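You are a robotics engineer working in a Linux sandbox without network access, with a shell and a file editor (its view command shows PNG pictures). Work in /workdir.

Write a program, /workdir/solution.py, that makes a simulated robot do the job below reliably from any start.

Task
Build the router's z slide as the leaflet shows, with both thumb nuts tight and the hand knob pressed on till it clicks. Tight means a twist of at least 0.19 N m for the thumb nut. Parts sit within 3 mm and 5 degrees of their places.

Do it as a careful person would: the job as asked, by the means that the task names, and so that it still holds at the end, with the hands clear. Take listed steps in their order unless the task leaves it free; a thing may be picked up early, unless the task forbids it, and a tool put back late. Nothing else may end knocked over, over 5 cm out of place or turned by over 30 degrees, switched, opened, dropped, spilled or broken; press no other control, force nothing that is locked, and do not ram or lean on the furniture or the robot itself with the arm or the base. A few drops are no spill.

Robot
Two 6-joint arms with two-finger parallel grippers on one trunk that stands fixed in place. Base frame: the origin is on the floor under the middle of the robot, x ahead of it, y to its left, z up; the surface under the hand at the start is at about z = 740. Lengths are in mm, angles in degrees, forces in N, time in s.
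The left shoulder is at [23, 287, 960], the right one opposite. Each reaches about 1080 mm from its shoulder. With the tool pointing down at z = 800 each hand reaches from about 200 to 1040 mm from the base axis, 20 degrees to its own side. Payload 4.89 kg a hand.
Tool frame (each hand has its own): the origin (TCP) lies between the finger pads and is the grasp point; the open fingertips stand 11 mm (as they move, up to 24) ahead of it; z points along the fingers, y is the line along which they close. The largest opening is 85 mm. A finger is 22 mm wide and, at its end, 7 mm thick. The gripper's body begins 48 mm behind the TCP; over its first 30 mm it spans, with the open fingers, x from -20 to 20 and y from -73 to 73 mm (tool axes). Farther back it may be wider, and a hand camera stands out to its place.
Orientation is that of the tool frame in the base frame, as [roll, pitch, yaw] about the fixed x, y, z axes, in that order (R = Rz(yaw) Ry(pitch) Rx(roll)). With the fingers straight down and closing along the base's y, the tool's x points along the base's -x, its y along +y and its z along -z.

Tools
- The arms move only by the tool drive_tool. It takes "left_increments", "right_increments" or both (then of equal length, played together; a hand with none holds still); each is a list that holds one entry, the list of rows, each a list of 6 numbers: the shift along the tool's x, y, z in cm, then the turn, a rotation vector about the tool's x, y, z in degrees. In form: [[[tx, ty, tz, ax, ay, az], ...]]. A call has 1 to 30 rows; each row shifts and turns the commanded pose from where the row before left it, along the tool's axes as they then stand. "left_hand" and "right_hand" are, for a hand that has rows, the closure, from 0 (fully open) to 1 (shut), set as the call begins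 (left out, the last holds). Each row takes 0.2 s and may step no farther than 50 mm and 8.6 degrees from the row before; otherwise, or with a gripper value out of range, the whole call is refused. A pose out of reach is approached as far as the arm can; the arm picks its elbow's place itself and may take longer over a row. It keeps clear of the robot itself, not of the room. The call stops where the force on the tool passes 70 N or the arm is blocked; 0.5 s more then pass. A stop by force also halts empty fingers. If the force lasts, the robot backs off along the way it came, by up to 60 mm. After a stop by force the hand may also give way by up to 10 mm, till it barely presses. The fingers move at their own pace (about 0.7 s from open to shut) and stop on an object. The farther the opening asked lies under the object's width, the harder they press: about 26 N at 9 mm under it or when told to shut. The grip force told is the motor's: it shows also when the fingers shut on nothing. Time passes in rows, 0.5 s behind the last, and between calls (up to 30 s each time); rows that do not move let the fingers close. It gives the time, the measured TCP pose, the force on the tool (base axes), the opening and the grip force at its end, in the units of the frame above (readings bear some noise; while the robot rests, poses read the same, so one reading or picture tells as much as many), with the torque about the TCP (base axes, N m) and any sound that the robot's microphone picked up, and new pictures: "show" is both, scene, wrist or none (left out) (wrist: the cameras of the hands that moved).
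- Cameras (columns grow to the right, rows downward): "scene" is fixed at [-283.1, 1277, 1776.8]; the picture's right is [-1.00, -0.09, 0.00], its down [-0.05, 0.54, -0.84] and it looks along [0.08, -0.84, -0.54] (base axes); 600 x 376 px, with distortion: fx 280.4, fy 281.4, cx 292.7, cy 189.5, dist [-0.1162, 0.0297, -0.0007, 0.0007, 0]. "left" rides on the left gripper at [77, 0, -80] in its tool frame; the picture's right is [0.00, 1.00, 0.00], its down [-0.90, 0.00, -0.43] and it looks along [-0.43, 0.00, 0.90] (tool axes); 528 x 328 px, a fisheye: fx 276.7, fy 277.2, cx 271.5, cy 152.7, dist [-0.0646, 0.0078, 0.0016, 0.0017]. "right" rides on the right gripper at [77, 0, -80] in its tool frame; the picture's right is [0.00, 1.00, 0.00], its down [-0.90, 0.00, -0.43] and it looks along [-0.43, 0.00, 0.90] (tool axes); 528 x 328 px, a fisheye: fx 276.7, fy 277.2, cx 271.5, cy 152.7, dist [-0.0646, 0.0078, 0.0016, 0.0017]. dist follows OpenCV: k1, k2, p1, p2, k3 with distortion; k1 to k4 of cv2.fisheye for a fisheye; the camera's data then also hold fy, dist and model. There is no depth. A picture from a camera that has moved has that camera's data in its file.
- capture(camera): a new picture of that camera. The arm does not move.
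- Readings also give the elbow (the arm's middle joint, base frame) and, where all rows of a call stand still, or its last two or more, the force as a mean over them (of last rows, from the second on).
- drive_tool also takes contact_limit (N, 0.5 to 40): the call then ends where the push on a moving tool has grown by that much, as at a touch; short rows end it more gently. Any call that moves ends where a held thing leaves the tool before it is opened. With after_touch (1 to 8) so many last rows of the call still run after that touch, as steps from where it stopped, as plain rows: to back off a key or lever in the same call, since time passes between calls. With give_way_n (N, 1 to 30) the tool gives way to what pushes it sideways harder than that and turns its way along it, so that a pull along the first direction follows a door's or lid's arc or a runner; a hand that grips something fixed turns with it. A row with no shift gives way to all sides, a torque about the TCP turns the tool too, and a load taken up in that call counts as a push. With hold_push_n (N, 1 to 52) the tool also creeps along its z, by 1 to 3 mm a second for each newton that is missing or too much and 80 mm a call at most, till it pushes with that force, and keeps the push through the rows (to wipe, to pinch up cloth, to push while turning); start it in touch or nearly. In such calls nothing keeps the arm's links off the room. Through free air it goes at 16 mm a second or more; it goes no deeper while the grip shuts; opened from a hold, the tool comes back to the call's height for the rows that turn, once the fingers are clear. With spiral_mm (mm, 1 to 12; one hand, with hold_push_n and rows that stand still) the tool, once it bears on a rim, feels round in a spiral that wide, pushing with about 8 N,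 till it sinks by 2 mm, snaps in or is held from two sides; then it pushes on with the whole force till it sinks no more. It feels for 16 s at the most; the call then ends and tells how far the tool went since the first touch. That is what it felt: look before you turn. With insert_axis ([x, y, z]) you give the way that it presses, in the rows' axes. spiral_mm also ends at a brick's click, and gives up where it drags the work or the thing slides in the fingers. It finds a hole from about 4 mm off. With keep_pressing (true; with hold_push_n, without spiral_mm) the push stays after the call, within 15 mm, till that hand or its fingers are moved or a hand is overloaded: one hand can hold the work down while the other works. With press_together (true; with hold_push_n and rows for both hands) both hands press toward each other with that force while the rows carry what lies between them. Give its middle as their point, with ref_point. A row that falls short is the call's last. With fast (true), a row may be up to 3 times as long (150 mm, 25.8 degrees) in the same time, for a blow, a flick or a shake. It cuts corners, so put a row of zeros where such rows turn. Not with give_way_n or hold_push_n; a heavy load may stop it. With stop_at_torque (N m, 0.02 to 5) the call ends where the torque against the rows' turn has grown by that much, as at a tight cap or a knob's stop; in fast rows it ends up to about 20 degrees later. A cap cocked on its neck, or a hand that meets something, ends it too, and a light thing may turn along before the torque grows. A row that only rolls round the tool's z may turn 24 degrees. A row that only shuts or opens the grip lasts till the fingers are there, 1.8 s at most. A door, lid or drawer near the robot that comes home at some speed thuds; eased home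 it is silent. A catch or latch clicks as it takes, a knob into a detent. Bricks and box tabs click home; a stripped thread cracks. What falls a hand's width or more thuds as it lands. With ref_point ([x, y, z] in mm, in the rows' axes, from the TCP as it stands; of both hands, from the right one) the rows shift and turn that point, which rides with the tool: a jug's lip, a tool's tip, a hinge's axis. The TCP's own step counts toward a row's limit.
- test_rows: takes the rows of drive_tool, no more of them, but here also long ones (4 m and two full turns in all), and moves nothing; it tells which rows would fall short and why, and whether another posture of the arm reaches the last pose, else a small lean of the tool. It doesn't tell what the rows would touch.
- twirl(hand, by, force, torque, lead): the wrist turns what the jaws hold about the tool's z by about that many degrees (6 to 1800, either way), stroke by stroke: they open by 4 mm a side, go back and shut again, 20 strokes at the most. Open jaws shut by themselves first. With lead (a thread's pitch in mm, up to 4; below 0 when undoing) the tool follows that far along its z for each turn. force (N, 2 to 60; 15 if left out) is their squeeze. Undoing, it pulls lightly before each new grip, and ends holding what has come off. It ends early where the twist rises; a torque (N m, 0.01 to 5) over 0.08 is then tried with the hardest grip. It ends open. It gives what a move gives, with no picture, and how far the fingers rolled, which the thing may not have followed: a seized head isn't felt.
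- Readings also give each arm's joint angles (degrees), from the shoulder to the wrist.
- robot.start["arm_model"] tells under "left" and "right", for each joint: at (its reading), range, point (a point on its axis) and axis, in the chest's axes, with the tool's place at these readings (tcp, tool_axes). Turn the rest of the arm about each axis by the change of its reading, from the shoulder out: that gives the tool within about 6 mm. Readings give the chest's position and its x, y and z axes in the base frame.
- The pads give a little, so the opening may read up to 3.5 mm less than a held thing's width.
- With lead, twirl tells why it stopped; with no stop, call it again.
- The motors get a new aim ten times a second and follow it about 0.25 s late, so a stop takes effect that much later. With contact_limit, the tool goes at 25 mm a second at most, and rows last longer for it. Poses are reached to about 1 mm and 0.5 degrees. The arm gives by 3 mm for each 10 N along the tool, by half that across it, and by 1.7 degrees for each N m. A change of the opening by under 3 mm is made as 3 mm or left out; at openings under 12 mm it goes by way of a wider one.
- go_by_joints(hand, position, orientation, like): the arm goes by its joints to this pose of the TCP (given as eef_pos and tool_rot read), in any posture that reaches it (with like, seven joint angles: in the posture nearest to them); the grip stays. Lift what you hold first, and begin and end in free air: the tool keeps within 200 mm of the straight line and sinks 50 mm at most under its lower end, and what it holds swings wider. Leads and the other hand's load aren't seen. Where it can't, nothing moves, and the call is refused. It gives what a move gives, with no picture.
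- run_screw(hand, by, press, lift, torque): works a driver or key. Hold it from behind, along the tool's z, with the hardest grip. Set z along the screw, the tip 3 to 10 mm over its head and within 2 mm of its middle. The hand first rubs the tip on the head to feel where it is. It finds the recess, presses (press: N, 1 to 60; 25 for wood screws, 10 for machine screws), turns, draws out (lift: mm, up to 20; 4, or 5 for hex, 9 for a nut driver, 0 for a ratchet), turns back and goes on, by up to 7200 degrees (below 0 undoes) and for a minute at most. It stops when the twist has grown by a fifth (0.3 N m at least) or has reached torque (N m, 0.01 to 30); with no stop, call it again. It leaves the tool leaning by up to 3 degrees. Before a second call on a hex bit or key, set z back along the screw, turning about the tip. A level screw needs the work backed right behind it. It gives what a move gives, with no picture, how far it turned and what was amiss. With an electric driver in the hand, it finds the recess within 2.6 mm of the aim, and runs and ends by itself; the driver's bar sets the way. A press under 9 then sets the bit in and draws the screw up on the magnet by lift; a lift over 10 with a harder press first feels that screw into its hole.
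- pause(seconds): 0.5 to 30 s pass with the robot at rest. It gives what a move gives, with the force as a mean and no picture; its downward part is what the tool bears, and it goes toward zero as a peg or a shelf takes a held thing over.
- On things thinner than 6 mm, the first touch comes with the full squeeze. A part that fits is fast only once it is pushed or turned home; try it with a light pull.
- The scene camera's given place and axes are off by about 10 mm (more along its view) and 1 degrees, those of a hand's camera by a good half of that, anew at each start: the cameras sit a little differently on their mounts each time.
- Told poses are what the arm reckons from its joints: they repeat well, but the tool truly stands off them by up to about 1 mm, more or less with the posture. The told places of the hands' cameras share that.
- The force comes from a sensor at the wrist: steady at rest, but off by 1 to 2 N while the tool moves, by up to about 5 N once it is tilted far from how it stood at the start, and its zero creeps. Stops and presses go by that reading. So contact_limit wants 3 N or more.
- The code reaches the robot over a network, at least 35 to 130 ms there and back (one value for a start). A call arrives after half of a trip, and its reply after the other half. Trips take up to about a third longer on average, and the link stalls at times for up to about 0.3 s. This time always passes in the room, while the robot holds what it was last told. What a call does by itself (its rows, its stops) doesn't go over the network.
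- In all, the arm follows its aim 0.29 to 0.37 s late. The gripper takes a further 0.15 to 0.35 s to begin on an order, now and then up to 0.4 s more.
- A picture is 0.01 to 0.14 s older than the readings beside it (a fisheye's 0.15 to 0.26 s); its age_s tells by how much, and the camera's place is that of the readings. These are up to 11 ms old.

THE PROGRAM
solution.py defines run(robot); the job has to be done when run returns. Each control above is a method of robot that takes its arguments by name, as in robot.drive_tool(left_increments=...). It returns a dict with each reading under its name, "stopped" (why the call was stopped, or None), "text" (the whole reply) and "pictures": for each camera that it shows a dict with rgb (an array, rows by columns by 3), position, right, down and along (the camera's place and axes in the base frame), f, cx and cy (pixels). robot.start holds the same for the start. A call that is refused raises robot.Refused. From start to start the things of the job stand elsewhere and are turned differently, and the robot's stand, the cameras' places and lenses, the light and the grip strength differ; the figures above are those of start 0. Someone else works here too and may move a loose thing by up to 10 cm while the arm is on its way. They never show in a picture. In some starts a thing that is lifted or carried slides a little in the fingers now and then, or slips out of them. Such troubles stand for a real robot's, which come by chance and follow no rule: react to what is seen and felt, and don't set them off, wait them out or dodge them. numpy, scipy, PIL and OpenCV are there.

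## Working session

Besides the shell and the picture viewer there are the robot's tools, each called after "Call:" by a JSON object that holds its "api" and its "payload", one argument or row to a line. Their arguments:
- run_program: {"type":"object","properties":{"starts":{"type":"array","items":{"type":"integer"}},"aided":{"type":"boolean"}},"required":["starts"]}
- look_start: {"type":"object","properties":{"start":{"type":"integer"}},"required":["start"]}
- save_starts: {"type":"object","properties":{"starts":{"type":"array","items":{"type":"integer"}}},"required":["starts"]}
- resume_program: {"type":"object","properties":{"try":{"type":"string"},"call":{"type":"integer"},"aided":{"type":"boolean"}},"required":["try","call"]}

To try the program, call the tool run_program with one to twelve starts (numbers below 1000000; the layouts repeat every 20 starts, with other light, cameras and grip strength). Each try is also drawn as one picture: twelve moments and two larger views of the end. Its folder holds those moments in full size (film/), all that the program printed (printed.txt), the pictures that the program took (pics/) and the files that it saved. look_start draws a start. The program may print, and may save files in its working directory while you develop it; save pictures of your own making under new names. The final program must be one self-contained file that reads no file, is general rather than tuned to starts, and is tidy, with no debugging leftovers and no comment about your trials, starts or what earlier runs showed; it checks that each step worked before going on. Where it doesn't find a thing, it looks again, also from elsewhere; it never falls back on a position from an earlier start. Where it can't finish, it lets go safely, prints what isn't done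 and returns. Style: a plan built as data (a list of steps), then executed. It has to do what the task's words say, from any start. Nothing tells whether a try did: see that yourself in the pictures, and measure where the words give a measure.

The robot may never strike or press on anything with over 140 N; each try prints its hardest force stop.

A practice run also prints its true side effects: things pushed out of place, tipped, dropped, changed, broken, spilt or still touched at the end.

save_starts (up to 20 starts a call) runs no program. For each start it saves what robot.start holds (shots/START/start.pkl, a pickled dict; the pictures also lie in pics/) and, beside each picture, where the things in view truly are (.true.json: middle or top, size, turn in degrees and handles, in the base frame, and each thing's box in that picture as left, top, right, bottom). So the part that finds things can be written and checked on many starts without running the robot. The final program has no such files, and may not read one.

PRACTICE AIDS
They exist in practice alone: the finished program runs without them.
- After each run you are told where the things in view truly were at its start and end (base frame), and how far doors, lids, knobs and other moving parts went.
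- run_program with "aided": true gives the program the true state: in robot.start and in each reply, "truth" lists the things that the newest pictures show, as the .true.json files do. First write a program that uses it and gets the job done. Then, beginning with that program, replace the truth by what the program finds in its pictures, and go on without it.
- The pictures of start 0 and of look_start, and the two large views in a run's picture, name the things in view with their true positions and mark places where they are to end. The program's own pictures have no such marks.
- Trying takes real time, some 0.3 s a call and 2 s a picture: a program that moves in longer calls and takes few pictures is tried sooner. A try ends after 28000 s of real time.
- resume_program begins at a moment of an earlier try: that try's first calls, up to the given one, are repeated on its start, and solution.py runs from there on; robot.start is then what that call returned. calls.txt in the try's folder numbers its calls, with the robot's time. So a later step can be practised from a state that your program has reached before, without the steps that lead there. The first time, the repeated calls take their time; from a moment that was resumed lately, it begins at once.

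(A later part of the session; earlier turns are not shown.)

```bash
cd /workdir && cat src/b_arm.py
```

```text
# ---------------------------------------------------------------- the arms

STILL = [[0.0] * 6]


def tip_ahead(opening):
    """How far the fingertips stand ahead of the TCP."""
    return np.sqrt(57.5 ** 2 - (opening / 2 - 5.5) ** 2) - 33.6


def hand_cloud(opening):
    """Points on the fingers, gripper body, wrist, cable box and camera, in the tool frame."""
    tip, pad = tip_ahead(opening), opening / 2
    cuts = [(tip, 11, pad, pad + 6.5), (tip - 6, 8, pad, pad + 12.5), (tip - 35, 14, pad, pad + 15),
            (tip - 39, 14, pad, pad + 30), (tip - 48, 19.5, pad, pad + 37), (tip - 59, 19.5, pad, pad + 44), (-48, 20, 0, 73)]
    points = []
    for z, half_x, inner, outer in cuts:
        outer = min(outer, 73)
        xs = np.linspace(-half_x, half_x, int(half_x / 1.5) + 2)
        ys = np.linspace(inner, outer, int((outer - inner) / 3) + 2)
        points += [(x, side * y, z) for x, y, side in product(xs, ys, (-1, 1))]
    for z, radius in ((-92, 26), (-94, 32), (-96, 39), (-168, 48), (-195, 70)):
        points += list(outline(disc(2 * radius, z, z), 48)[:48])
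    points += product(np.linspace(-57, -24, 10), np.linspace(-18, 18, 10), (-81, -123))
    for along, y, back in product(np.linspace(-42, 16, 13), np.linspace(-21, 21, 9), (4, 28)):
        points.append(CAMERA_AT + along * np.array([0.9, 0, 0.43]) + back * np.array([0.43, 0, -0.9]) + [0, y, 0])
    return np.array(points)


def between(start, end, step, turn=8.0):
    """Poses that lead from start (left out) to end in small steps."""
    change = end - start
    count = max(np.linalg.norm(change[:3]) / step, np.linalg.norm(change[3:]) / turn, 1)
    return list(np.linspace(start, end, int(np.ceil(count)) + 1)[1:])


class Link:
    """Passes calls on to the robot, and keeps its newest readings and what it has heard."""

    def __init__(self, robot):
        self.robot, self.reply, self.heard = robot, robot.start, ""

    def call(self, control, **arguments):
        try:
            self.reply = getattr(self.robot, control)(**arguments)
        except self.robot.Refused as refusal:
            raise Mishap(f"a call was refused: {refusal}") from refusal
        self.heard += " ".join(line for line in self.reply["text"].splitlines() if "heard" in line)
        return self.reply


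class Arm:
    """One arm. It keeps track of the pose that the robot has been commanded to."""

    def __init__(self, link, side):
        self.link, self.side = link, side
        self.sign = 1 if side == "left" else -1
        self.home = np.array([420.0, 470 * self.sign, 1020, 0, 0])
        self.mount = np.zeros(6)
        self.base = None
        self.held = None
        self.take_measured_pose()

    def read(self, name):
        return np.array(self.link.reply[f"{self.side}_{name}"], float)

    @property
    def pos(self):
        return self.read("eef_pos")

    @property
    def rot(self):
        return Rotation.from_euler("xyz", self.read("tool_rot"), degrees=True).as_matrix()

    @property
    def opening(self):
        return float(self.read("grip_width"))

    @property
    def is_home(self):
        return np.abs(self.pose - self.home).max() < 5

    @property
    def fingers(self):
        pad, tip = self.opening / 2, tip_ahead(self.opening)
        return [Thing("finger", np.array([0, side * pad, tip]), about_z(90 - 90 * side)).carried_by(self.pos, self.rot)
                for side in (1, -1)]

    def take_measured_pose(self):
        self.aim_pos, self.aim_rot, self.readings = self.pos, self.rot, 1
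        yaw = heading(self.aim_rot[:, 1]) - 90
        shoulder, *_, wrist = self.read("joint angles")
        yaw += 360 * np.round((wrist - shoulder - yaw) / 360)
        ahead = self.aim_rot[:, 2] @ about_z(yaw)
        self.pose = np.r_[self.aim_pos, yaw, np.degrees(np.arctan2(ahead[0], -ahead[2]))]

    def blend_measured_pose(self):
        """Averages out the error in what the commanded pose is thought to be."""
        self.readings = min(self.readings + 1, 5)
        turn = Rotation.from_matrix(self.aim_rot.T @ self.rot).as_rotvec() / self.readings
        self.aim_pos = self.aim_pos + (self.pos - self.aim_pos) / self.readings
        self.aim_rot = self.aim_rot @ Rotation.from_rotvec(turn).as_matrix()

    def reaches(self, pose):
        """Whether the pose lies well within the arm's length and its wrist's range."""
        axes = tool_axes(*pose[3:])
        wrist = pose[:3] - 242 * axes[:, 2] - [60, 420 * self.sign, 960]
        radius = np.hypot(*wrist[:2])
        if radius < 280 or wrist[0] < 170:
            return False
        swing = heading(wrist) + self.sign * np.degrees(np.arcsin(134 / radius))
        outward, across, _ = about_z(swing).T
        link = np.cross(axes[:, 2], across)
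        if np.linalg.norm(link) < 0.45:
            return False
        link /= np.linalg.norm(link)
        end = wrist - 100 * link
        return (np.hypot(end @ outward, end[2]) < 808 and end[2] > TABLE + 110 - 960
                and axes[:, 0] @ link < 0.97 and abs(pose[3] - swing) < 170)

    def follows(self, path):
        """Whether the path keeps low, and the arm reaches all along it. Where it stands, it does."""
        away = np.abs(path - self.pose).max(1) > 15
        return path[:, 2].max() < max(self.pose[2] + 1, TABLE + 440) and all(map(self.reaches, path[away][::-1]))

    def drive(self, rows, opening=None, **options):
        options[f"{self.side}_increments"] = [rows]
        if opening is not None:
            options[f"{self.side}_hand"] = float(np.clip(1 - opening / 85, 0, 1))
        return self.link.call("drive_tool", **options)

    def set_opening(self, opening):
        for _ in range(3):
            if not self.drive(STILL, opening)["stopped"]:
                break
            self.take_measured_pose()

    def move(self, *poses, step=35.0, free=True, **options):
        """Goes through the poses. Returns False where a contact_limit ended the move."""
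        path = [self.pose]
        for pose in poses:
            path += between(path[-1], pose, step)
        while len(path) > 1:
            leg, path = path[1:29], path[28:]
            rows, pos, rot = [], self.aim_pos, self.aim_rot
            for pose in leg:
                axes = tool_axes(*pose[3:])
                turn = Rotation.from_matrix(rot.T @ axes).as_rotvec(degrees=True)
                rows.append(np.r_[(pose[:3] - pos) @ rot / 10, turn].tolist())
                pos, rot = pose[:3], axes
            reply = self.drive(rows + STILL, **options)
            if reply["stopped"] and "as much as was asked" in reply["stopped"]:
                self.rest_on_line(leg[-1])
                return False
            if reply["stopped"] or "out of reach" in reply["text"]:
                self.take_measured_pose()
                raise Mishap((reply["stopped"] or "a pose was out of reach").split(";")[0])
            self.pose, self.aim_pos, self.aim_rot = leg[-1], pos, rot
        if free:
            self.blend_measured_pose()
        return True

    def rest_on_line(self, goal):
        """After a touch the commanded pose lies on the way to the goal, as far as the tool got."""
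        way = goal - self.pose
        share = (self.pos - self.pose[:3]) @ way[:3] / max(way[:3] @ way[:3], 1e-6)
        self.pose = self.pose + np.clip(share, -0.2, 1) * way
        self.aim_pos, self.aim_rot = self.pose[:3], tool_axes(*self.pose[3:])

    def feel_down(self, z, limit=6.0, step=1.5):
        """Sinks to the height z. Returns False if something is met before."""
        return self.move(raised(self.pose, z - self.pose[2]), step=step, free=False, contact_limit=limit)

    def rise(self, by, **options):
        self.move(raised(self.pose, by), step=15, free=False, **options)

    def look(self):
        return View(self.link.robot.capture(camera=self.side)["pictures"][self.side], self)


# ---------------------------------------------------------------- room to move

class Relief:
    """How high things stand over each millimetre of the table, grown sideways by a margin."""

    CORNER, SIZE = np.array([100, -800]), np.array([1300, 1700])

    def __init__(self, things, margin):
        self.map = np.full(self.SIZE, TABLE, np.float32)
        hulls = [hull for thing in things for hull in thing.hulls]
        for hull in sorted(hulls, key=lambda points: points[:, 2].max()):
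            corners = cv2.convexHull(np.round((hull[:, :2] - self.CORNER)[:, ::-1] * 16).astype(np.int32))
            top = float(hull[:, 2].max())
            cv2.fillConvexPoly(self.map, corners, top, shift=4)
            if margin:
                cv2.polylines(self.map, [corners], True, top, 2 * margin, shift=4)

    def floor(self, pose, cloud):
        """The height down to which the TCP can sink at this pose before the cloud touches."""
        points = cloud @ tool_axes(*pose[3:]).T
        cells = np.clip(np.round(points[:, :2] + pose[:2] - self.CORNER).astype(int), 0, self.SIZE - 1)
        return float((self.map[cells[:, 0], cells[:, 1]] - points[:, 2]).max())


class Room:
    """Tells where a hand has room among some things."""

    def __init__(self, things):
        self.reliefs = {margin: Relief(things, margin) for margin in (1, 2, 3, 5, 8, 14)}

    def floor(self, pose, cloud, margin=2):
        return self.reliefs[margin].floor(pose, cloud) + 1

    def clearance(self, pose, cloud):
        """The widest margin that the hand keeps when it comes straight down to the pose."""
        best = 0
        for margin in (1, 2, 3, 5, 8):
            if self.floor(pose, cloud, margin) > pose[2] + 0.1:
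                break
            best = margin
        return best

    def route(self, arm, start, goal, cloud, cruise=0):
        """A short and low way from right over the start to right over the goal, or None."""
        vias = [goal + [x, y, 0, 0, 0] for x, y in product((-220, -90, 0, 70), (-200, -110, 0, 110, 200))]
        for margin, least in ((14, cruise), (14, 0), (8, 0)):
            paths = [self.path_through([start, goal], cloud, margin, least)]
            if not arm.follows(paths[0]) or arm.held and paths[0][:, 2].max() > max(start[2], goal[2]) + 25:
                paths += [self.path_through([start, via, goal], cloud, margin, least) for via in vias]
            for path in sorted(paths, key=lambda path: 12 * len(path) + 4 * path[:, 2].max() + 2 * path[:, 2].mean()):
                if arm.follows(path):
                    return path
        return None

    def path_through(self, stops, cloud, margin, least):
        """Level steps through the stops, lifted over what stands in the way, without dips."""
        path = np.array([stops[0]] + [pose for a, b in zip(stops, stops[1:])
                                      for pose in between(a, np.r_[b[:2], a[2], b[3:]], 12, 5)])
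        heights = ndimage.maximum_filter1d([max(self.floor(pose, cloud, margin) + margin, least) for pose in path], 3)
        heights[[0, -1]] = np.maximum(heights[[0, -1]], [stops[0][2], stops[-1][2]])
        path[:, 2] = np.minimum(np.maximum.accumulate(heights), np.maximum.accumulate(heights[::-1])[::-1])
        return path


class Bench:
    """The two arms, what is known to stand on the table, and the ways among it."""

    def __init__(self, robot):
        self.link = Link(robot)
        self.arms = [Arm(self.link, "left"), Arm(self.link, "right")]
        self.fixtures, self.parts = {}, []

    @property
    def loose_parts(self):
        return [part for part in self.parts if not part.fitted]

    def things(self, but=None):
        return [thing for thing in [*self.fixtures.values(), *self.parts] if thing is not but]

    def other(self, arm):
        return self.arms[arm is self.arms[0]]

    def room_for(self, arm):
        other = self.other(arm)
        busy = [Thing("hand", other.pos, other.rot), other.held.carried_by(other.pos, other.rot)] if other.held else []
        return Room(self.things() + busy)

    def travel(self, arm, goal, opening=None):
        """Takes the hand, and what it holds, over everything to the goal. An idle other arm makes room."""
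        if not self.other(arm).held:
            self.park(self.other(arm))
        self.go(arm, goal, opening)

    def way(self, arm, goal, opening=None):
        cloud = np.vstack([hand_cloud(arm.opening), arm.held.points if arm.held else hand_cloud(opening or arm.opening)])
        cruise = 0 if arm.held else min(max(arm.pose[2], goal[2]), TABLE + 190)
        return self.room_for(arm).route(arm, arm.pose, goal, cloud, cruise)

    def go(self, arm, goal, opening=None):
        path = self.way(arm, goal, opening)
        if path is None:
            raise Mishap("no way was found for the hand")
        if path[0, 2] > arm.pose[2] + 1:
            arm.rise(path[0, 2] - arm.pose[2])
        arm.move(*(path[1:] if arm.held else [*path[1:-1:2], path[-1]]), opening=opening)
        if arm.pose[2] > goal[2] + 0.5:
            arm.move(goal, step=12)

    def park(self, arm):
        if not arm.is_home:
            self.go(arm, arm.home)
```

```bash
cd /workdir && cat src/c_1view.py
```

```text
# ---------------------------------------------------------------- pictures

BLUE_TABLE, WOOD, BRASS, RED, GREEN, BLUE, DARK, LIGHT = (1 << bit for bit in range(8))
STEEL = DARK | LIGHT
COLOURS = {"bearing": RED, "rod": STEEL, "buffer": DARK, "carriage": GREEN, "bush": BRASS | WOOD, "screw": STEEL,
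           "bridge": STEEL, "nut": RED, "spacer": BLUE, "knob": STEEL,
           "base": WOOD, "rack": WOOD, "board": WOOD, "leaflet": LIGHT}

# Where only a piece of a thing has the colour that gives it away.
TELLTALES = {"bearing": (RED, [disc(20, -3.5, 3.5)]), "screw": (BRASS, SHAPES["screw"][2:])}

# Circles that show on the top (high) and the underside (low) of a thing.
MARKS = {
    "bearing": [disc(diameter, -3.5, 3.5) for diameter in (8.6, 12, 18)],
    "buffer": [disc(11, -5, 5)],
    "carriage": [disc(diameter, -14, 14, x) for diameter, x in ((16.5, -34), (11, 0), (16.5, 34))],
    "bush": [disc(10.8, -17.5, 17.5)],
    "bridge": [disc(23, None, 7), disc(12, -7, None)]
    + [disc(diameter, -7, 7, side * x) for diameter, x in ((10.8, 34), (7.3, 62)) for side in (-1, 1)],
    "nut": [disc(6.5, -7.5, 7.5)],
    "spacer": [disc(9, -5, 5)],
    "knob": [disc(25, None, 10), disc(8, -10, None)],
    "base": [disc(23.5, None, 34), disc(11.2, None, 34, y=-34), disc(11.2, None, 34, y=34)],
}


def colour_classes(rgb):
    """Sorts the pixels by how their colour differs from that of the blue table."""
    logs = np.log(cv2.GaussianBlur(rgb.astype(np.float32), (0, 0), 0.8) + 6)
    light, red, blue = logs[..., 1], logs[..., 0] - logs[..., 1], logs[..., 2] - logs[..., 1]
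    bluish = (blue - red > 0.12) & (np.abs(blue + red + 0.05) < 0.12) & (light > np.log(45))
    if bluish.sum() < 500:
        return np.zeros(light.shape, np.uint8)
    bluish &= blue - red > np.percentile((blue - red)[bluish], 85) - 0.08
    light, red, blue = (channel - np.median(channel[bluish]) for channel in (light, red, blue))
    tests = [(red + blue > 0.18) & (red > 0.3), (blue - red > 0.3) & (blue > 0.08), (red + blue < -0.16) & (red < 0.04),
             blue < -0.63, blue < -0.27, (red - blue > 0.12) & (light < -0.5) | (light < -1.1), red - blue > 0.15]
    return np.select(tests, [RED, BLUE, GREEN, BRASS, WOOD, DARK, LIGHT], BLUE_TABLE).astype(np.uint8)


class View:
    """A picture from a hand's fisheye camera."""

    def __init__(self, picture, arm):
        self.arm, self.tool, self.opening = arm, (arm.pos, arm.rot), arm.opening
        self.rgb = np.asarray(picture["rgb"], np.float32)
        self.focus = np.array([picture["f"], picture["fy"]])
        self.centre = np.array([picture["cx"], picture["cy"]])
        self.bend = np.r_[np.asarray(picture["dist"])[3::-1], 1]
        axes = np.array([picture["right"], picture["down"], picture["along"]], float).T
        self.told = np.array(picture["position"], float), Rotation.from_matrix(axes).as_matrix()
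        self.classes = colour_classes(self.rgb)
        self.set_mount(arm.mount)
        self.find_blind_spots()

    def set_mount(self, mount):
        """Corrects the told place of the camera by a shift and a turn in its own axes."""
        pos, rot = self.told
        self.mount = mount
        self.eye = pos + rot @ mount[:3]
        self.axes = rot @ Rotation.from_rotvec(mount[3:], degrees=True).as_matrix()

    def project(self, points):
        local = (points - self.eye) @ self.axes
        off = np.hypot(local[..., 0], local[..., 1]) + 1e-9
        angle = np.minimum(np.arctan2(off, local[..., 2]), 1.6)
        return local[..., :2] * (angle * np.polyval(self.bend, angle ** 2) / off)[..., None] * self.focus + self.centre

    def paint(self, image, points, value, grow):
        corners = cv2.convexHull(np.round(self.project(points) * 16).astype(np.int32))
        cv2.fillConvexPoly(image, corners, value, shift=4)
        cv2.polylines(image, [corners], True, value, 2 * grow, shift=4)

    def find_blind_spots(self):
        """Marks where the picture shows the fingers or the lens's rim."""
        rows, columns = np.indices(self.rgb.shape[:2])
        blind = (np.hypot(columns - self.centre[0], rows - self.centre[1]) > 265).astype(np.uint8)
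        cloud, tip = hand_cloud(self.opening), tip_ahead(self.opening)
        for side, (front, back) in product((-1, 1), ((tip + 1, tip - 35), (tip - 33, -49))):
            piece = cloud[(cloud[:, 1] * side > self.opening / 2 - 1) & (cloud[:, 2] < front) & (cloud[:, 2] > back)]
            self.paint(blind, self.tool[0] + piece @ self.tool[1].T, 1, 1)
        blind[[0, -1]] = blind[:, [0, -1]] = 1
        self.blind = blind > 0

    def index(self, points):
        pixels = np.clip(np.round(self.project(points)), 0, np.array(self.rgb.shape[1::-1]) - 1).astype(int)
        return pixels[..., 1], pixels[..., 0]

    def known_layer(self, things):
        """For each pixel: how high the known thing is that covers it, and whether that explains its colour."""
        tops = np.zeros(self.classes.shape, np.float32)
        allowed = np.zeros_like(self.classes)
        for thing in things:
            for number, hull in enumerate(thing.hulls):
                cover = np.zeros_like(allowed)
                self.paint(cover, hull, 1, 1)
                np.maximum(tops, cover * hull[:, 2].max(), out=tops)
                wooden = number == 0 and thing.kind in FIXTURES
                allowed |= cover * np.uint8(WOOD | LIGHT if wooden else STEEL | COLOURS[thing.kind])
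        return tops, (self.classes & allowed) > 0

    def find_edges(self, points, tangents, reach):
        """Looks across each expected edge for the change of colour. Returns pixels, normals and strengths."""
        pixels = self.project(points)
        along = self.project(points + 0.1 * tangents) - pixels
        along /= np.linalg.norm(along, axis=1, keepdims=True) + 1e-9
        normals = along[:, ::-1] * [-1, 1]
        offsets = np.arange(-reach - 1, reach + 1.01, 0.25)
        profile = 0
        for beside in (-1, 0, 1):
            grid = ((pixels + beside * along)[:, None] + offsets[:, None] * normals[:, None]).astype(np.float32)
            profile = profile + cv2.remap(self.rgb, grid[..., 0], grid[..., 1], cv2.INTER_CUBIC) / 3
        slope = 4 * np.linalg.norm(ndimage.gaussian_filter1d(profile, 2, axis=1, order=1, mode="nearest"), axis=2)
        before, peak, after = slope[:, 3:-5], slope[:, 4:-4], slope[:, 5:-3]
        worth = np.where((peak >= before) & (peak >= after), peak, 0) * np.exp(-(offsets[4:-4] / reach) ** 2)
        best = np.arange(len(points)), worth.argmax(1)
        bump = np.clip(0.5 * (before - after)[best] / ((before - 2 * peak + after)[best] - 1e-6), -1, 1)
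        found = pixels + (offsets[4:-4][best[1]] + 0.25 * bump)[:, None] * normals
        return found, normals, np.clip((peak[best] - 2) / 8, 0, 1) * (worth[best] > 0)


# ---------------------------------------------------------------- fitting shapes to edges

def edge_lines(solid, eye):
    """Points and tangents along those edges of a solid that are turned to the eye."""
    eye = eye - [solid.x, solid.y, 0]
    if solid.radius:
        count = int(10 + 2 * solid.radius)
        angles = np.arange(count) * 2 * np.pi / count
        normals = np.c_[np.cos(angles), np.sin(angles)]
        ring = solid.radius * normals
    else:
        ring, normals = [], []
        for normal in np.array([[1, 0], [-1, 0], [0, 1], [0, -1]]):
            half = np.array([solid.half_x, solid.half_y])
            length = half @ np.abs(normal[::-1]) - 4
            for share in np.linspace(-1, 1, int(length / 3) + 2):
                ring.append(normal * half + share * length * normal[::-1])
                normals.append(normal)
        ring, normals = np.array(ring), np.array(normals)
    facing = ((eye[:2] - ring) * normals).sum(1) / np.linalg.norm(eye)
    lines = []
    for z, side in ((solid.high, 1), (solid.low, -1)):
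        if z is not None:
            seen = (facing > 0.12) | (side * (eye[2] - z) > 0)
            lines.append(np.c_[ring, np.full(len(ring), z), -normals[:, 1], normals[:, 0], 0 * facing][seen])
    distance = np.hypot(*eye[:2])
    if solid.radius and None not in solid and distance > max(1.5 * solid.radius, 0.15 * abs(eye[2])):
        heights = np.linspace(solid.low, solid.high, int((solid.high - solid.low) / 4) + 3)[1:-1]
        for side in (-1, 1):
            x, y = solid.radius * about_z(heading(eye) + side * np.degrees(np.arccos(solid.radius / distance)))[:2, 0]
            lines.append([[x, y, z, 0, 0, 1] for z in heights])
    return np.vstack(lines + [np.zeros((0, 6))]) + [solid.x, solid.y, 0, 0, 0, 0]


def hidden(points, eye, things):
    """Which of the points lie behind one of the things."""
    ways = (eye - points) / np.linalg.norm(eye - points, axis=1, keepdims=True)
    samples = points[:, None] + np.r_[1.5:8:1.5, 9:150:4][:, None] * ways[:, None]
    low, high = samples.min((0, 1)), samples.max((0, 1))
    covered = np.zeros(len(points), bool)
    for thing in things:
        local = (samples - thing.pos) @ thing.rot
        for solid, hull in zip(SHAPES[thing.kind], thing.hulls):
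            if (hull.max(0) > low).all() and (hull.min(0) < high).all():
                out = np.abs(local[..., :2] - [solid.x, solid.y]) - [solid.half_x, solid.half_y]
                within = np.hypot(out[..., 0], out[..., 1]) < solid.radius - 0.3 if solid.radius else out.max(-1) < -0.3
                covered |= (within & (local[..., 2] > solid.low + 0.2) & (local[..., 2] < solid.high - 0.2)).any(1)
    return covered


def visible_edges(thing, view, others):
    """The edges of the thing that the view shows: points and tangents in the thing's frame."""
    eye = (view.eye - thing.pos) @ thing.rot
    lines = [edge_lines(solid, eye) for solid in SHAPES[thing.kind]]
    for mark in MARKS.get(thing.kind, []):
        face = mark._replace(low=None) if eye[2] > 0 else mark._replace(high=None)
        if abs(eye[2]) > thing.half_height + 0.2 * np.linalg.norm(eye) * (thing.kind != "base"):
            lines.append(edge_lines(face, eye))
    lines = np.vstack(lines)
    points = thing.at(lines[:, :3])
    lines = lines[~view.blind[view.index(points)] & ~hidden(points, view.eye, [thing, *others])]
    return lines[:, :3], lines[:, 3:]


def fit_edges(thing, views, leeway, others=(), reaches=(4, 3, 2, 1.5), axes=np.eye(3), calibrate=False):
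    """Moves the thing till its edges lie on those in the views. Returns it and how well it fits (0 to 1).

    leeway tells by how much it may be off: three shifts and three turns in the given axes.
    With calibrate, the mount of the views' camera is fitted along with it.
    """
    spread = np.r_[leeway, [8, 8, 12, 1, 1, 1] if calibrate else []] + 1e-3
    first = np.r_[np.zeros(6), views[0].arm.mount if calibrate else []]

    def posed(values):
        if calibrate:
            for view in views:
                view.set_mount(values[6:])
        turn = Rotation.from_rotvec(axes @ values[3:6], degrees=True).as_matrix()
        return Thing(thing.kind, thing.pos + axes @ values[:3], turn @ thing.rot)

    def misses(values):
        moved = posed(values)
        return np.concatenate([((view.project(moved.at(points)) - found) * normals).sum(1)
                               for view, points, found, normals, _ in seen])

    values = first
    for reach in reaches:
        moved, seen = posed(values), []
        for view in views:
            points, tangents = visible_edges(moved, view, others)
            if len(points):
                seen.append((view, points, *view.find_edges(moved.at(points), tangents @ moved.rot.T, reach)))
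        if not seen:
            return thing, 0.0
        strength = np.concatenate([entry[4] for entry in seen])
        miss = misses(values)
        slopes = np.array([misses(values + 0.01 * unit) - miss for unit in np.eye(len(values))]).T / 0.01
        change = np.zeros(len(values))
        for _ in range(6):
            weights = strength / (1 + ((miss + slopes @ change) * 3 / reach) ** 2) ** 2
            change = -np.linalg.solve(slopes.T * weights @ slopes + np.diag(spread ** -2.0),
                                      slopes.T * weights @ miss + values / spread ** 2)
        values = values + change
    quality = (strength * np.exp(-misses(values) ** 2 / 0.8)).sum() / (len(strength) + 5)
    return posed(values), float(quality)


def colour_match(thing, views, others=()):
    """The share of the thing that has its colour in the views."""
    colours, solids = TELLTALES.get(thing.kind, (COLOURS[thing.kind], SHAPES[thing.kind]))
    points = np.vstack([outline(solid._replace(half_x=solid.half_x - 4, half_y=solid.half_y - 4,
                                               radius=0.75 * solid.radius)) for solid in solids]) * [1, 1, 0.95]
    hits = []
    for view in views:
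        facing = points[:, 2] * ((view.eye - thing.pos) @ thing.rot[:, 2]) > 0
        spots = thing.at(points[facing] if thing.kind == "bearing" else points)
        index = view.index(spots[~hidden(spots, view.eye, others)])
        hits += list((view.classes[index] & colours > 0)[~view.blind[index]])
    return sum(hits) / (len(hits) + 2)


# ---------------------------------------------------------------- finding things by colour

FIXTURES = ("board", "base", "rack")
SYMMETRIC = ("bearing", "rod", "buffer", "spacer", "carriage")
TILT_WHEN_LYING = {"bush": 83, "screw": 94.5}
RACK_HOLES = (-55, 0, 55)
HEIGHT_IN_RACK = {"rod": 69, "screw": 76}

# merit: how well the thing's edges and colours agree with the pictures, from 0 to 1.
Sighting = namedtuple("Sighting", "merit thing")


class Map:
    """What a set of views shows over a rectangle of the table, at any height."""

    def __init__(self, views, known, middle, half, cell):
        self.views, self.cell = views, cell
        steps = [np.arange(-extent, extent + 0.1, cell) + centre for centre, extent in zip(middle, half)]
        self.grid = np.stack(np.meshgrid(*steps, indexing="ij"), -1)
        cells = np.clip(np.round(self.grid - Relief.CORNER).astype(int), 0, Relief.SIZE - 1)
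        relief = Relief([thing for thing in known if thing.kind in FIXTURES or thing.fitted], 0)
        self.ground = cv2.morphologyEx(relief.map, cv2.MORPH_OPEN, np.ones((25, 25)))[cells[..., 0], cells[..., 1]]
        self.samples = {}
        self.layers = [view.known_layer(known) for view in views]

    def explain(self, thing):
        """Takes one more thing as known."""
        for view, (tops, explained) in zip(self.views, self.layers):
            more_tops, more_explained = view.known_layer([thing])
            np.maximum(tops, more_tops, out=tops)
            explained |= more_explained

    def share(self, colours, height):
        """How many of the views show one of the colours at each cell, this high over the ground."""
        height = 2 * self.cell * round(height / 2 / self.cell)
        if height not in self.samples:
            points = np.dstack([self.grid, self.ground + height])
            self.samples[height] = [(np.ravel_multi_index(view.index(points), view.blind.shape).astype(np.int32),
                                     np.float32(250 / np.linalg.norm(points - view.eye, axis=2)) ** 3)
                                    for view in self.views]
        votes = total = 0
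        for view, (tops, explained), (index, weight) in zip(self.views, self.layers, self.samples[height]):
            match = view.classes & colours > 0
            weight = weight * (~view.blind.take(index) & (tops.take(index) < self.ground + height + 10))
            votes = votes + weight * (match & ~explained).take(index)
            total = total + weight * np.where(match & explained, np.float32(0.3), np.float32(1)).take(index)
        return votes / (total + 0.01)

    def table_top(self):
        """The corners of the blue table top, as far as the map goes."""
        blue = cv2.erode((self.share(BLUE_TABLE, 0) > 0.7).astype(np.uint8), np.ones((7, 7)))
        return cv2.convexHull(self.grid[blue > 0].astype(np.float32))[:, 0]

    def distances(self, hulls, size):
        """How far each cell of a square lies from the hulls, which are told from its middle."""
        image = np.ones((2 * size + 1, 2 * size + 1), np.uint8)
        for hull in hulls:
            corners = cv2.convexHull(np.round((hull[:, 1::-1] / self.cell + size) * 16).astype(np.int32))
            cv2.fillConvexPoly(image, corners, 0, shift=4)
        return cv2.distanceTransform(image, cv2.DIST_L2, 3) * self.cell

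    def template(self, thing):
        """The heights at which a thing is widest, and a kernel of where its colour is and is not."""
        hulls = thing.hulls
        levels = max(hulls, key=lambda hull: np.ptp(hull[:, 0]) * np.ptp(hull[:, 1]))[:, 2]
        heights = (levels.min(), levels.max()) if thing.tilt % 180 < 1 else (levels.mean(),)
        if thing.kind in FIXTURES:
            heights = heights[1:]
        if thing.kind == "leaflet":
            heights, hulls = (6,), [thing.at(outline(block(16, 420, 0, 0, x=12)))]
        size = int((max(np.abs(hull[:, :2]).max() for hull in hulls) + 12) / self.cell)
        offsets = (np.moveaxis(np.indices((2 * size + 1,) * 2), 0, -1) - size) * self.cell
        away = self.distances(hulls, size)
        inside, around = away == 0, (away > 1.5) & (away < 8)
        if thing.kind == "bearing" and thing.tilt < 45:
            radius = np.linalg.norm(offsets, axis=2)
            heights, inside, around = heights[1:], np.abs(radius - 7.5) < 1.6, (radius < 3.5) | (np.abs(radius - 13) < 2)
        if thing.kind == "base":
            from_block = self.distances(hulls[1:2], size)
            inside, around = inside & (from_block > 8), around | (from_block == 0)
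        if thing.kind == "leaflet":
            around = (away > 4) & (away < 20) & (offsets @ thing.rot[:2, 0] < 20)
        return heights, (inside / inside.sum() - around / around.sum()).astype(np.float32)

    def scores(self, stances, within):
        """How well a thing in each stance would explain the colours, at each cell within a polygon."""
        allowed = np.zeros(self.ground.shape, np.uint8)
        cv2.fillConvexPoly(allowed, np.round((within - self.grid[0, 0])[:, ::-1] / self.cell).astype(np.int32), 1)
        shares, scores = {}, []
        for stance in stances:
            heights, kernel = self.template(stance)
            key = tuple(np.round(heights))
            if key not in shares:
                shares[key] = np.min([self.share(COLOURS[stance.kind], height) for height in key], 0)
            scores.append(allowed * cv2.filter2D(shares[key], -1, kernel, borderType=cv2.BORDER_REPLICATE))
        return np.array(scores)

    def placed(self, stance, scores):
        """The best of the scores, and the stance moved to its cell."""
        cell = np.unravel_index(scores.argmax(), scores.shape)
        return float(scores[cell]), Thing(stance.kind, stance.pos + np.r_[self.grid[cell], self.ground[cell]], stance.rot)

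    def best(self, stances, within):
        scores = self.scores(stances, within)
        return max(map(self.placed, stances, scores), key=lambda found: found[0])

    def candidates(self, stances, within, count, least=0.3):
        """The likeliest places of a thing; for each, its likeliest stances there."""
        scores = self.scores(stances, within)
        for _ in range(count):
            score, thing = self.placed(stances[0], scores.max(0))
            if score < least:
                return
            distance = np.linalg.norm(self.grid - thing.pos[:2], axis=2)
            near, best = distance < 20, {}
            for stance, layer in zip(stances, scores):
                found = self.placed(stance, layer * near)
                turn = heading(stance.rot[:, 2]) % 360 // 180 if 45 < stance.tilt < 135 else 0
                key = round(stance.tilt), round(stance.pos[2]), turn
                best[key] = max(best.get(key, found), found, key=lambda entry: entry[0])
            yield [thing for other, thing in best.values() if other > 0.4 * score]
            scores[:, distance < max(np.ptp(thing.points[:, :2], axis=0).max() / 2, 16)] = 0


def square(middle, half):
    return np.asarray(middle)[:2] + np.array([[-1, -1], [1, -1], [1, 1], [-1, 1]]) * half


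def resting(kind, yaw=0.0, tilt=0.0, lift=0.0):
    """A thing at the origin that lies on a level ground, its axis tilted towards the yaw."""
    thing = Thing(kind, np.zeros(3), about_z(yaw) @ Rotation.from_euler("y", tilt, degrees=True).as_matrix())
    thing.pos[2] = lift - thing.points[:, 2].min()
    return thing


def stances(kind):
    """The ways in which a loose part can lie."""
    if kind in ("carriage", "bridge"):
        return [resting(kind, yaw) for yaw in range(0, 180, 6)]
    lying = [resting(kind, yaw, TILT_WHEN_LYING.get(kind, 90))
             for yaw in range(0, 180 if kind in SYMMETRIC else 360, 5 if kind in ("rod", "screw") else 30)]
    if kind == "screw":
        return lying
    if kind == "bearing":
        return [resting(kind, lift=lift) for lift in (0, 4, 8)] + lying
    return [resting(kind)] + [resting(kind, 0, 180)] * (kind not in SYMMETRIC) + lying
```

```bash
cd /workdir && cat src/c_2find.py
```

```text
def in_rack(kind, rack, y):
    return Thing(kind, rack.at([0, y, HEIGHT_IN_RACK[kind]]), np.eye(3))


def near(thing, others):
    return [other for other in others if np.linalg.norm((other.pos - thing.pos)[:2]) < 260]


def best_views(thing, views, others, count):
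    """Those of the views that show the thing best."""
    points = thing.points[::7]

    def worth(view):
        seen = ~view.blind[view.index(points)] & ~hidden(points, view.eye, others)
        return seen.mean() / np.linalg.norm(view.eye - thing.pos) ** 2

    return sorted(views, key=worth)[-count:]


def spin_of(thing):
    """The leeway of a thing's turn about the vertical, where that shows at all."""
    return 0 if thing.is_round and not 8 < thing.tilt < 172 else 15


def settle(guess, views, others, thorough=False):
    """Fits a part to the views, first as it would rest on a level ground, then as it may lean."""
    others = near(guess, others)
    views = best_views(guess, views, others, 4)
    thing, quality = fit_edges(guess, views, [4, 4, 0.1, 0, 0, spin_of(guess)], others, (6, 4, 3, 2, 1.5))
    starts = [thing] if guess.kind in ("bearing", "rod", "screw") or quality < 0.5 else []
    if thorough and guess.kind == "bearing" and guess.tilt < 1:
        starts += [Thing("bearing", thing.pos, resting("bearing", yaw, 20).rot) for yaw in range(0, 360, 60)]
    to_beat = quality + (0.06 if guess.kind == "bearing" else 0.01)
    for start in starts:
        leaning, better = fit_edges(start, views, [2, 2, 2, 8, 8, spin_of(guess)], others, (3, 3, 2, 2, 1.5, 1.5))
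        if better > to_beat:
            thing, quality, to_beat = leaning, better, better
    return Sighting(quality * colour_match(thing, views, others), thing)


def best_of(sightings):
    return max(sightings, key=lambda sighting: sighting.merit, default=Sighting(0.0, None))


def in_jaws(held, own, beside, others):
    """How a part sits in the jaws, from the hand's own view and those from beside it."""
    (tcp, tool), views = own.tool, [own, *beside]
    part = held.carried_by(tcp, tool)
    others = near(part, others)
    ray = (part.pos - own.eye) / np.linalg.norm(part.pos - own.eye)
    across = np.cross(tool[:, 1], ray)
    unmoved, _ = fit_edges(part, [own], [1, 0.3, 0, 0, 0.5, 0], others, (3, 2, 1.5), np.c_[across, np.cross(ray, across), ray])
    sightings, pad = [], np.array([0, 0, 12.0])
    depths = [z for z in (-4, 0, 4, 9, 15, 22) if z < GRIPS[held.kind].depth]
    for x, z, turn in product((-5, 0, 5), depths, (-8, 0, 8) if held.is_long else (0,)):
        slid = held.seen_from(pad, np.eye(3)).carried_by(pad + [x, 0, z], Rotation.from_euler("y", turn, degrees=True).as_matrix())
        seen, quality = fit_edges(slid.carried_by(tcp, tool), views, [3, 0.4, 3, 0, 5, 0], others, (6, 4, 3, 2, 1.5), tool)
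        sightings.append(Sighting(quality * colour_match(seen, views, others), seen))
    merit, seen = best_of(sightings)
    moved = np.linalg.norm(seen.at([0, 0, -seen.half_height]) - unmoved.at([0, 0, -seen.half_height]))
    return (seen if merit > 0.25 and moved > 2.5 and beside else unmoved).seen_from(tcp, tool)


def look_pose(target, distance, yaw, slant):
    """The pose of a hand whose camera looks at the target, slanted from the vertical."""
    axes = tool_axes(yaw, slant - 25.5)
    return np.r_[target - axes @ (CAMERA_AT + distance * np.array([-0.43, 0, 0.903])), yaw, slant - 25.5]


# ---------------------------------------------------------------- looking

# Where the left hand looks (the right one mirrors it): x, y and z from the base; distance, yaw, slant.
TOUR = [(-140, 240, 0, 310, 0, 5), (90, 270, 0, 330, 0, 22), (90, 40, 0, 310, -45, 22), (-110, 0, 0, 300, 0, 10)]
CALIBRATION = [(0, 0, 50, 215, yaw, 22) for yaw in (60, 0, -60)]
# How a look gives way where it must: farther off, flatter, turned.
DODGES = sorted(product((0, 25, 50, 90, 140), (0, 5, 10, 16, 23, 31, 40, -8, -16), (0, 15, -15, 30, -30, 50, -50, 75, -75, 110, -110)),
                key=lambda dodge: dodge[0] / 4 + abs(dodge[1]) + abs(dodge[2]) / 2)
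SEARCH_ORDER = ("screw", "rod", "carriage", "bridge", "knob", "bush", "nut", "bearing", "spacer", "buffer")


class Eyes:
    """Takes pictures with the hands' cameras, and keeps the bench's list of things true to them."""

    def __init__(self, bench):
        self.bench = bench
        self.table = None
        self.doubtful = []
        self.surveys = 0

    def look_at(self, arm, target, distance, yaw, slant, thing=None):
        """A list with a view of the target, from as near to the wished place as the arm gets and the thing shows."""
        room, cloud = self.bench.room_for(arm), hand_cloud(85)
        poses = (look_pose(target, distance + farther, yaw + turn, slant + flatter) for farther, flatter, turn in DODGES)
        poses = (pose for pose in poses if arm.reaches(pose) and room.floor(pose, cloud, 14) + 14 < pose[2])
        if thing:
            poses = self.in_sight(thing, poses)
        for pose in islice(poses, 6):
            if self.bench.way(arm, pose, 85) is not None:
                try:
                    self.bench.travel(arm, pose, 85)
                    return [arm.look()]
                except Mishap as mishap:
                    print(f"On the way to look: {mishap}")
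        return []

    def in_sight(self, thing, poses):
        """The same poses, but those last from which the thing is partly hidden."""
        top = thing.points[thing.points[:, 2] > thing.pos[2]][::3]
        others, worse = near(thing, self.bench.things(but=thing)), []
        for pose in poses:
            share = hidden(top, pose[:3] + tool_axes(*pose[3:]) @ CAMERA_AT, others).mean()
            if share < 0.2:
                yield pose
            else:
                worse.append((round(share, 1), len(worse), pose))
        yield from (pose for *_, pose in sorted(worse))

    def look_round(self, arm, stops, shift=(0, 0, 0), turn=0):
        base = self.bench.fixtures["base"]
        return [view for x, y, z, distance, yaw, slant in stops
                for view in self.look_at(arm, base.at([x, y * arm.sign, z]) + shift, distance, yaw * arm.sign + turn, slant)]

    def arm_for(self, place):
        """The arm that is best placed to look there."""
        return min(self.bench.arms, key=lambda arm: abs(place[1] - 420 * arm.sign) - 100 * (not arm.is_home))

    # -- the first look

    def get_bearings(self, pictures):
        """Finds the fixtures, learns how the cameras sit on the hands, and finds the parts."""
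        bench = self.bench
        views = [View(pictures[arm.side], arm) for arm in bench.arms]
        for x, y in ((540, 150), (680, 220), (440, 300)):
            for arm in bench.arms:
                bench.travel(arm, np.array([x, y * arm.sign, 1090, 0, 0.0]), 85)
                views.append(arm.look())
            if self.find_fixtures(views):
                break
        else:
            raise Mishap("the base, the rack, the pegboard and the leaflet were not all found")
        bench.parts = [in_rack("screw", bench.fixtures["rack"], y) for y in RACK_HOLES]
        views = [view for arm in bench.arms for view in self.calibrate(arm)]
        bench.fixtures["base"] = Thing("base", np.mean([arm.base.pos for arm in bench.arms], 0), bench.arms[0].base.rot)
        self.find_fixtures(views, {"base": bench.fixtures["base"]})
        self.sort_out(views)

    def find_fixtures(self, views, known=None):
        """Returns whether all of them were found."""
        fixtures = dict(known or {})
        for kind in (*FIXTURES, "leaflet"):
            if kind not in fixtures:
                within = square(fixtures["base"].pos, 290) if "base" in fixtures else square([750, 0], 450)
                plan = Map(views, list(fixtures.values()), within.mean(0), np.ptp(within, axis=0) / 2 + 150, 4)
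                yaws = range(-39, 40, 3) if kind == "leaflet" else range(-88, 90, 4)
                score, fixtures[kind] = plan.best([resting(kind, yaw) for yaw in yaws], within)
                if score < 0.28:
                    return False
                if known and kind != "leaflet":
                    fixtures[kind], _ = fit_edges(fixtures[kind], views, [5, 5, 0, 0, 0, 4], (), (6, 4, 3, 2))
        self.bench.fixtures = fixtures
        return True

    def calibrate(self, arm):
        """Fits the camera's mount and the base's place, as this arm reckons it, to views from all sides."""
        views = self.look_round(arm, TOUR)
        for turn in (0, 20, -20):
            views += self.look_round(arm, CALIBRATION, turn=turn)
            base = self.bench.fixtures["base"]
            plan = Map(views[-4:], [], base.pos[:2], (120, 170), 2)
            _, base = plan.best([resting("base", heading(base.rot[:, 0]) + yaw) for yaw in range(-10, 11, 2)], square(base.pos, 40))
            arm.base, quality = fit_edges(base, views[2:], [15, 15, 0, 0, 0, 4], (), (12, 12, 8, 8, 5, 5, 3, 2, 1.5), calibrate=True)
            if quality > 0.55:
                arm.mount = views[-1].mount
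                for view in views:
                    view.set_mount(arm.mount)
                    view.find_blind_spots()
                return views
        raise Mishap(f"the {arm.side} camera does not show the base as it should be")

    # -- loose parts

    def survey(self):
        """Looks over the whole table again, each time from other places."""
        self.surveys += 1
        shift, turn = about_z(140 * self.surveys) @ [40, 0, 0], (0, 25, -25)[self.surveys % 3]
        arms = sorted(self.bench.arms, key=lambda arm: arm.is_home)
        self.sort_out([view for arm in arms for view in self.look_round(arm, TOUR, shift, turn)])

    def sort_out(self, views):
        """Replaces the list of loose parts by what the views show."""
        bench = self.bench
        bench.parts, self.doubtful = [part for part in bench.parts if part.fitted], []
        loose = Counter(step.part for step in PLAN) - Counter(part.kind for part in bench.parts)
        plan = Map(views, bench.things(), bench.fixtures["base"].at([20, 0, 0])[:2], (320, 450), 2)
        if self.table is None:
            self.table = plan.table_top()
        for kind in filter(loose.get, SEARCH_ORDER):
            places = list(plan.candidates(stances(kind), self.table, loose[kind] + 2))
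            places += [[in_rack(kind, bench.fixtures["rack"], y)] for y in RACK_HOLES if kind in HEIGHT_IN_RACK]
            sightings = [best_of(settle(guess, views, bench.things()) for guess in guesses) for guesses in places]
            for merit, part in sorted(sightings, key=lambda sighting: -sighting.merit):
                if merit < 0.12 or any(np.linalg.norm(part.pos - other.pos) < 12 for other in bench.parts):
                    continue
                if merit > 0.3 and loose[kind]:
                    loose[kind] -= 1
                    bench.parts.append(part)
                    plan.explain(part)
                else:
                    self.doubtful.append(part)

    def each(self, kind, order):
        """Yields the loose parts of a kind, each after a close look at it."""
        leads = sorted(self.bench.loose_parts, key=order) + self.doubtful
        return filter(None, (self.check_on(lead) for lead in leads if lead.kind == kind))

    def check_on(self, lead):
        """Replaces a supposed part by what a close look shows. Returns that, or None."""
        merit, part = self.examine(lead)
        for things in (self.doubtful, self.bench.parts):
            if lead in things:
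                things.remove(lead)
        if merit < 0.36:
            return None
        if part.kind in SYMMETRIC and part.rot[2, 2] < 0.5 * part.rot[0, 2]:
            part.rot = part.rot * [1, -1, -1]
        self.bench.parts.append(part)
        return part

    def examine(self, lead):
        """Looks at a supposed part from three sides."""
        arm, others = self.arm_for(lead.pos), self.bench.things(but=lead)
        distance = 150 + np.ptp(lead.points, axis=0).max() / 2
        views = [view for yaw, slant in ((50, 28), (0, 8), (-50, 28))
                 for view in self.look_at(arm, lead.pos, distance, yaw, slant, lead)]
        guesses = [lead]
        if views and not (lead.kind in HEIGHT_IN_RACK and lead.tilt < 20):
            half = np.ptp(lead.points, axis=0).max() / 2 + 45
            plan = Map(views, others, lead.pos[:2], (half, half), 1)
            guesses += sum(plan.candidates(stances(lead.kind), square(lead.pos, 18), 1, least=0.15), [])
        return best_of(settle(guess, views, others, thorough=True) for guess in guesses if views)

    def confirm(self, arm, part):
        """Looks at the part from just over it, and corrects its place for this arm."""
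        views, others = [arm.look()], near(part, self.bench.things(but=part))
        seen, quality = fit_edges(part, views, [2, 2, 0, 0, 0, spin_of(part) / 10], others, (7, 5, 3, 2, 1.5))
        if quality * colour_match(seen, views, others) < 0.25 or np.linalg.norm(seen.pos - part.pos) > 5:
            raise Mishap(f"the {part.kind} is no longer where it was")
        part.pos, part.rot = seen.pos, seen.rot

    # -- parts in the hand and in their places

    def check_held(self, arm):
        """Looks with both cameras how the part sits in the jaws."""
        other = self.bench.other(arm)
        line = arm.pose[3] + (70 if arm.held.is_long else 0)
        yaw = np.clip((line + 50 * other.sign + 90) % 180 - 90, -70, 70) - 50 * other.sign
        beside = self.look_at(other, arm.held.carried_by(arm.pos, arm.rot).pos, 250, yaw, 64)
        own = arm.look()
        self.bench.park(other)
        for view in beside:
            view.eye = view.eye + arm.base.pos - other.base.pos
        arm.held = in_jaws(arm.held, own, beside, arm.fingers + self.bench.things())

    def over_seat(self, step):
        """The step's part, if it is seen in its place or on the way down to it."""
        arm = self.arm_for(seated(step, self.bench.fixtures["base"]).pos)
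        seat, views = seated(step, arm.base), []
        others = near(seat, self.bench.things())
        for yaw, slant in ((20, 45), (-20, 45), (0, 30)):
            self.bench.parts.append(seat)
            views += self.look_at(arm, seat.pos, 200, yaw, slant)
            self.bench.parts.remove(seat)
            merit, part = Sighting(0, None)
            for above in np.arange(-6 * (step.then == "tighten"), step.mouth + seat.half_height - step.seat + 2, 3):
                guess = seated(step, arm.base, above)
                if views and colour_match(guess, views, others) > 0.4:
                    seen, quality = fit_edges(guess, views, [1, 1, 1.5, 0, 0, spin_of(guess) / 10], others, (4, 3, 2, 1.5))
                    merit, part = best_of([Sighting(merit, part), Sighting(quality * colour_match(seen, views, others), seen)])
            if merit > 0.4:
                return part
        return None
```

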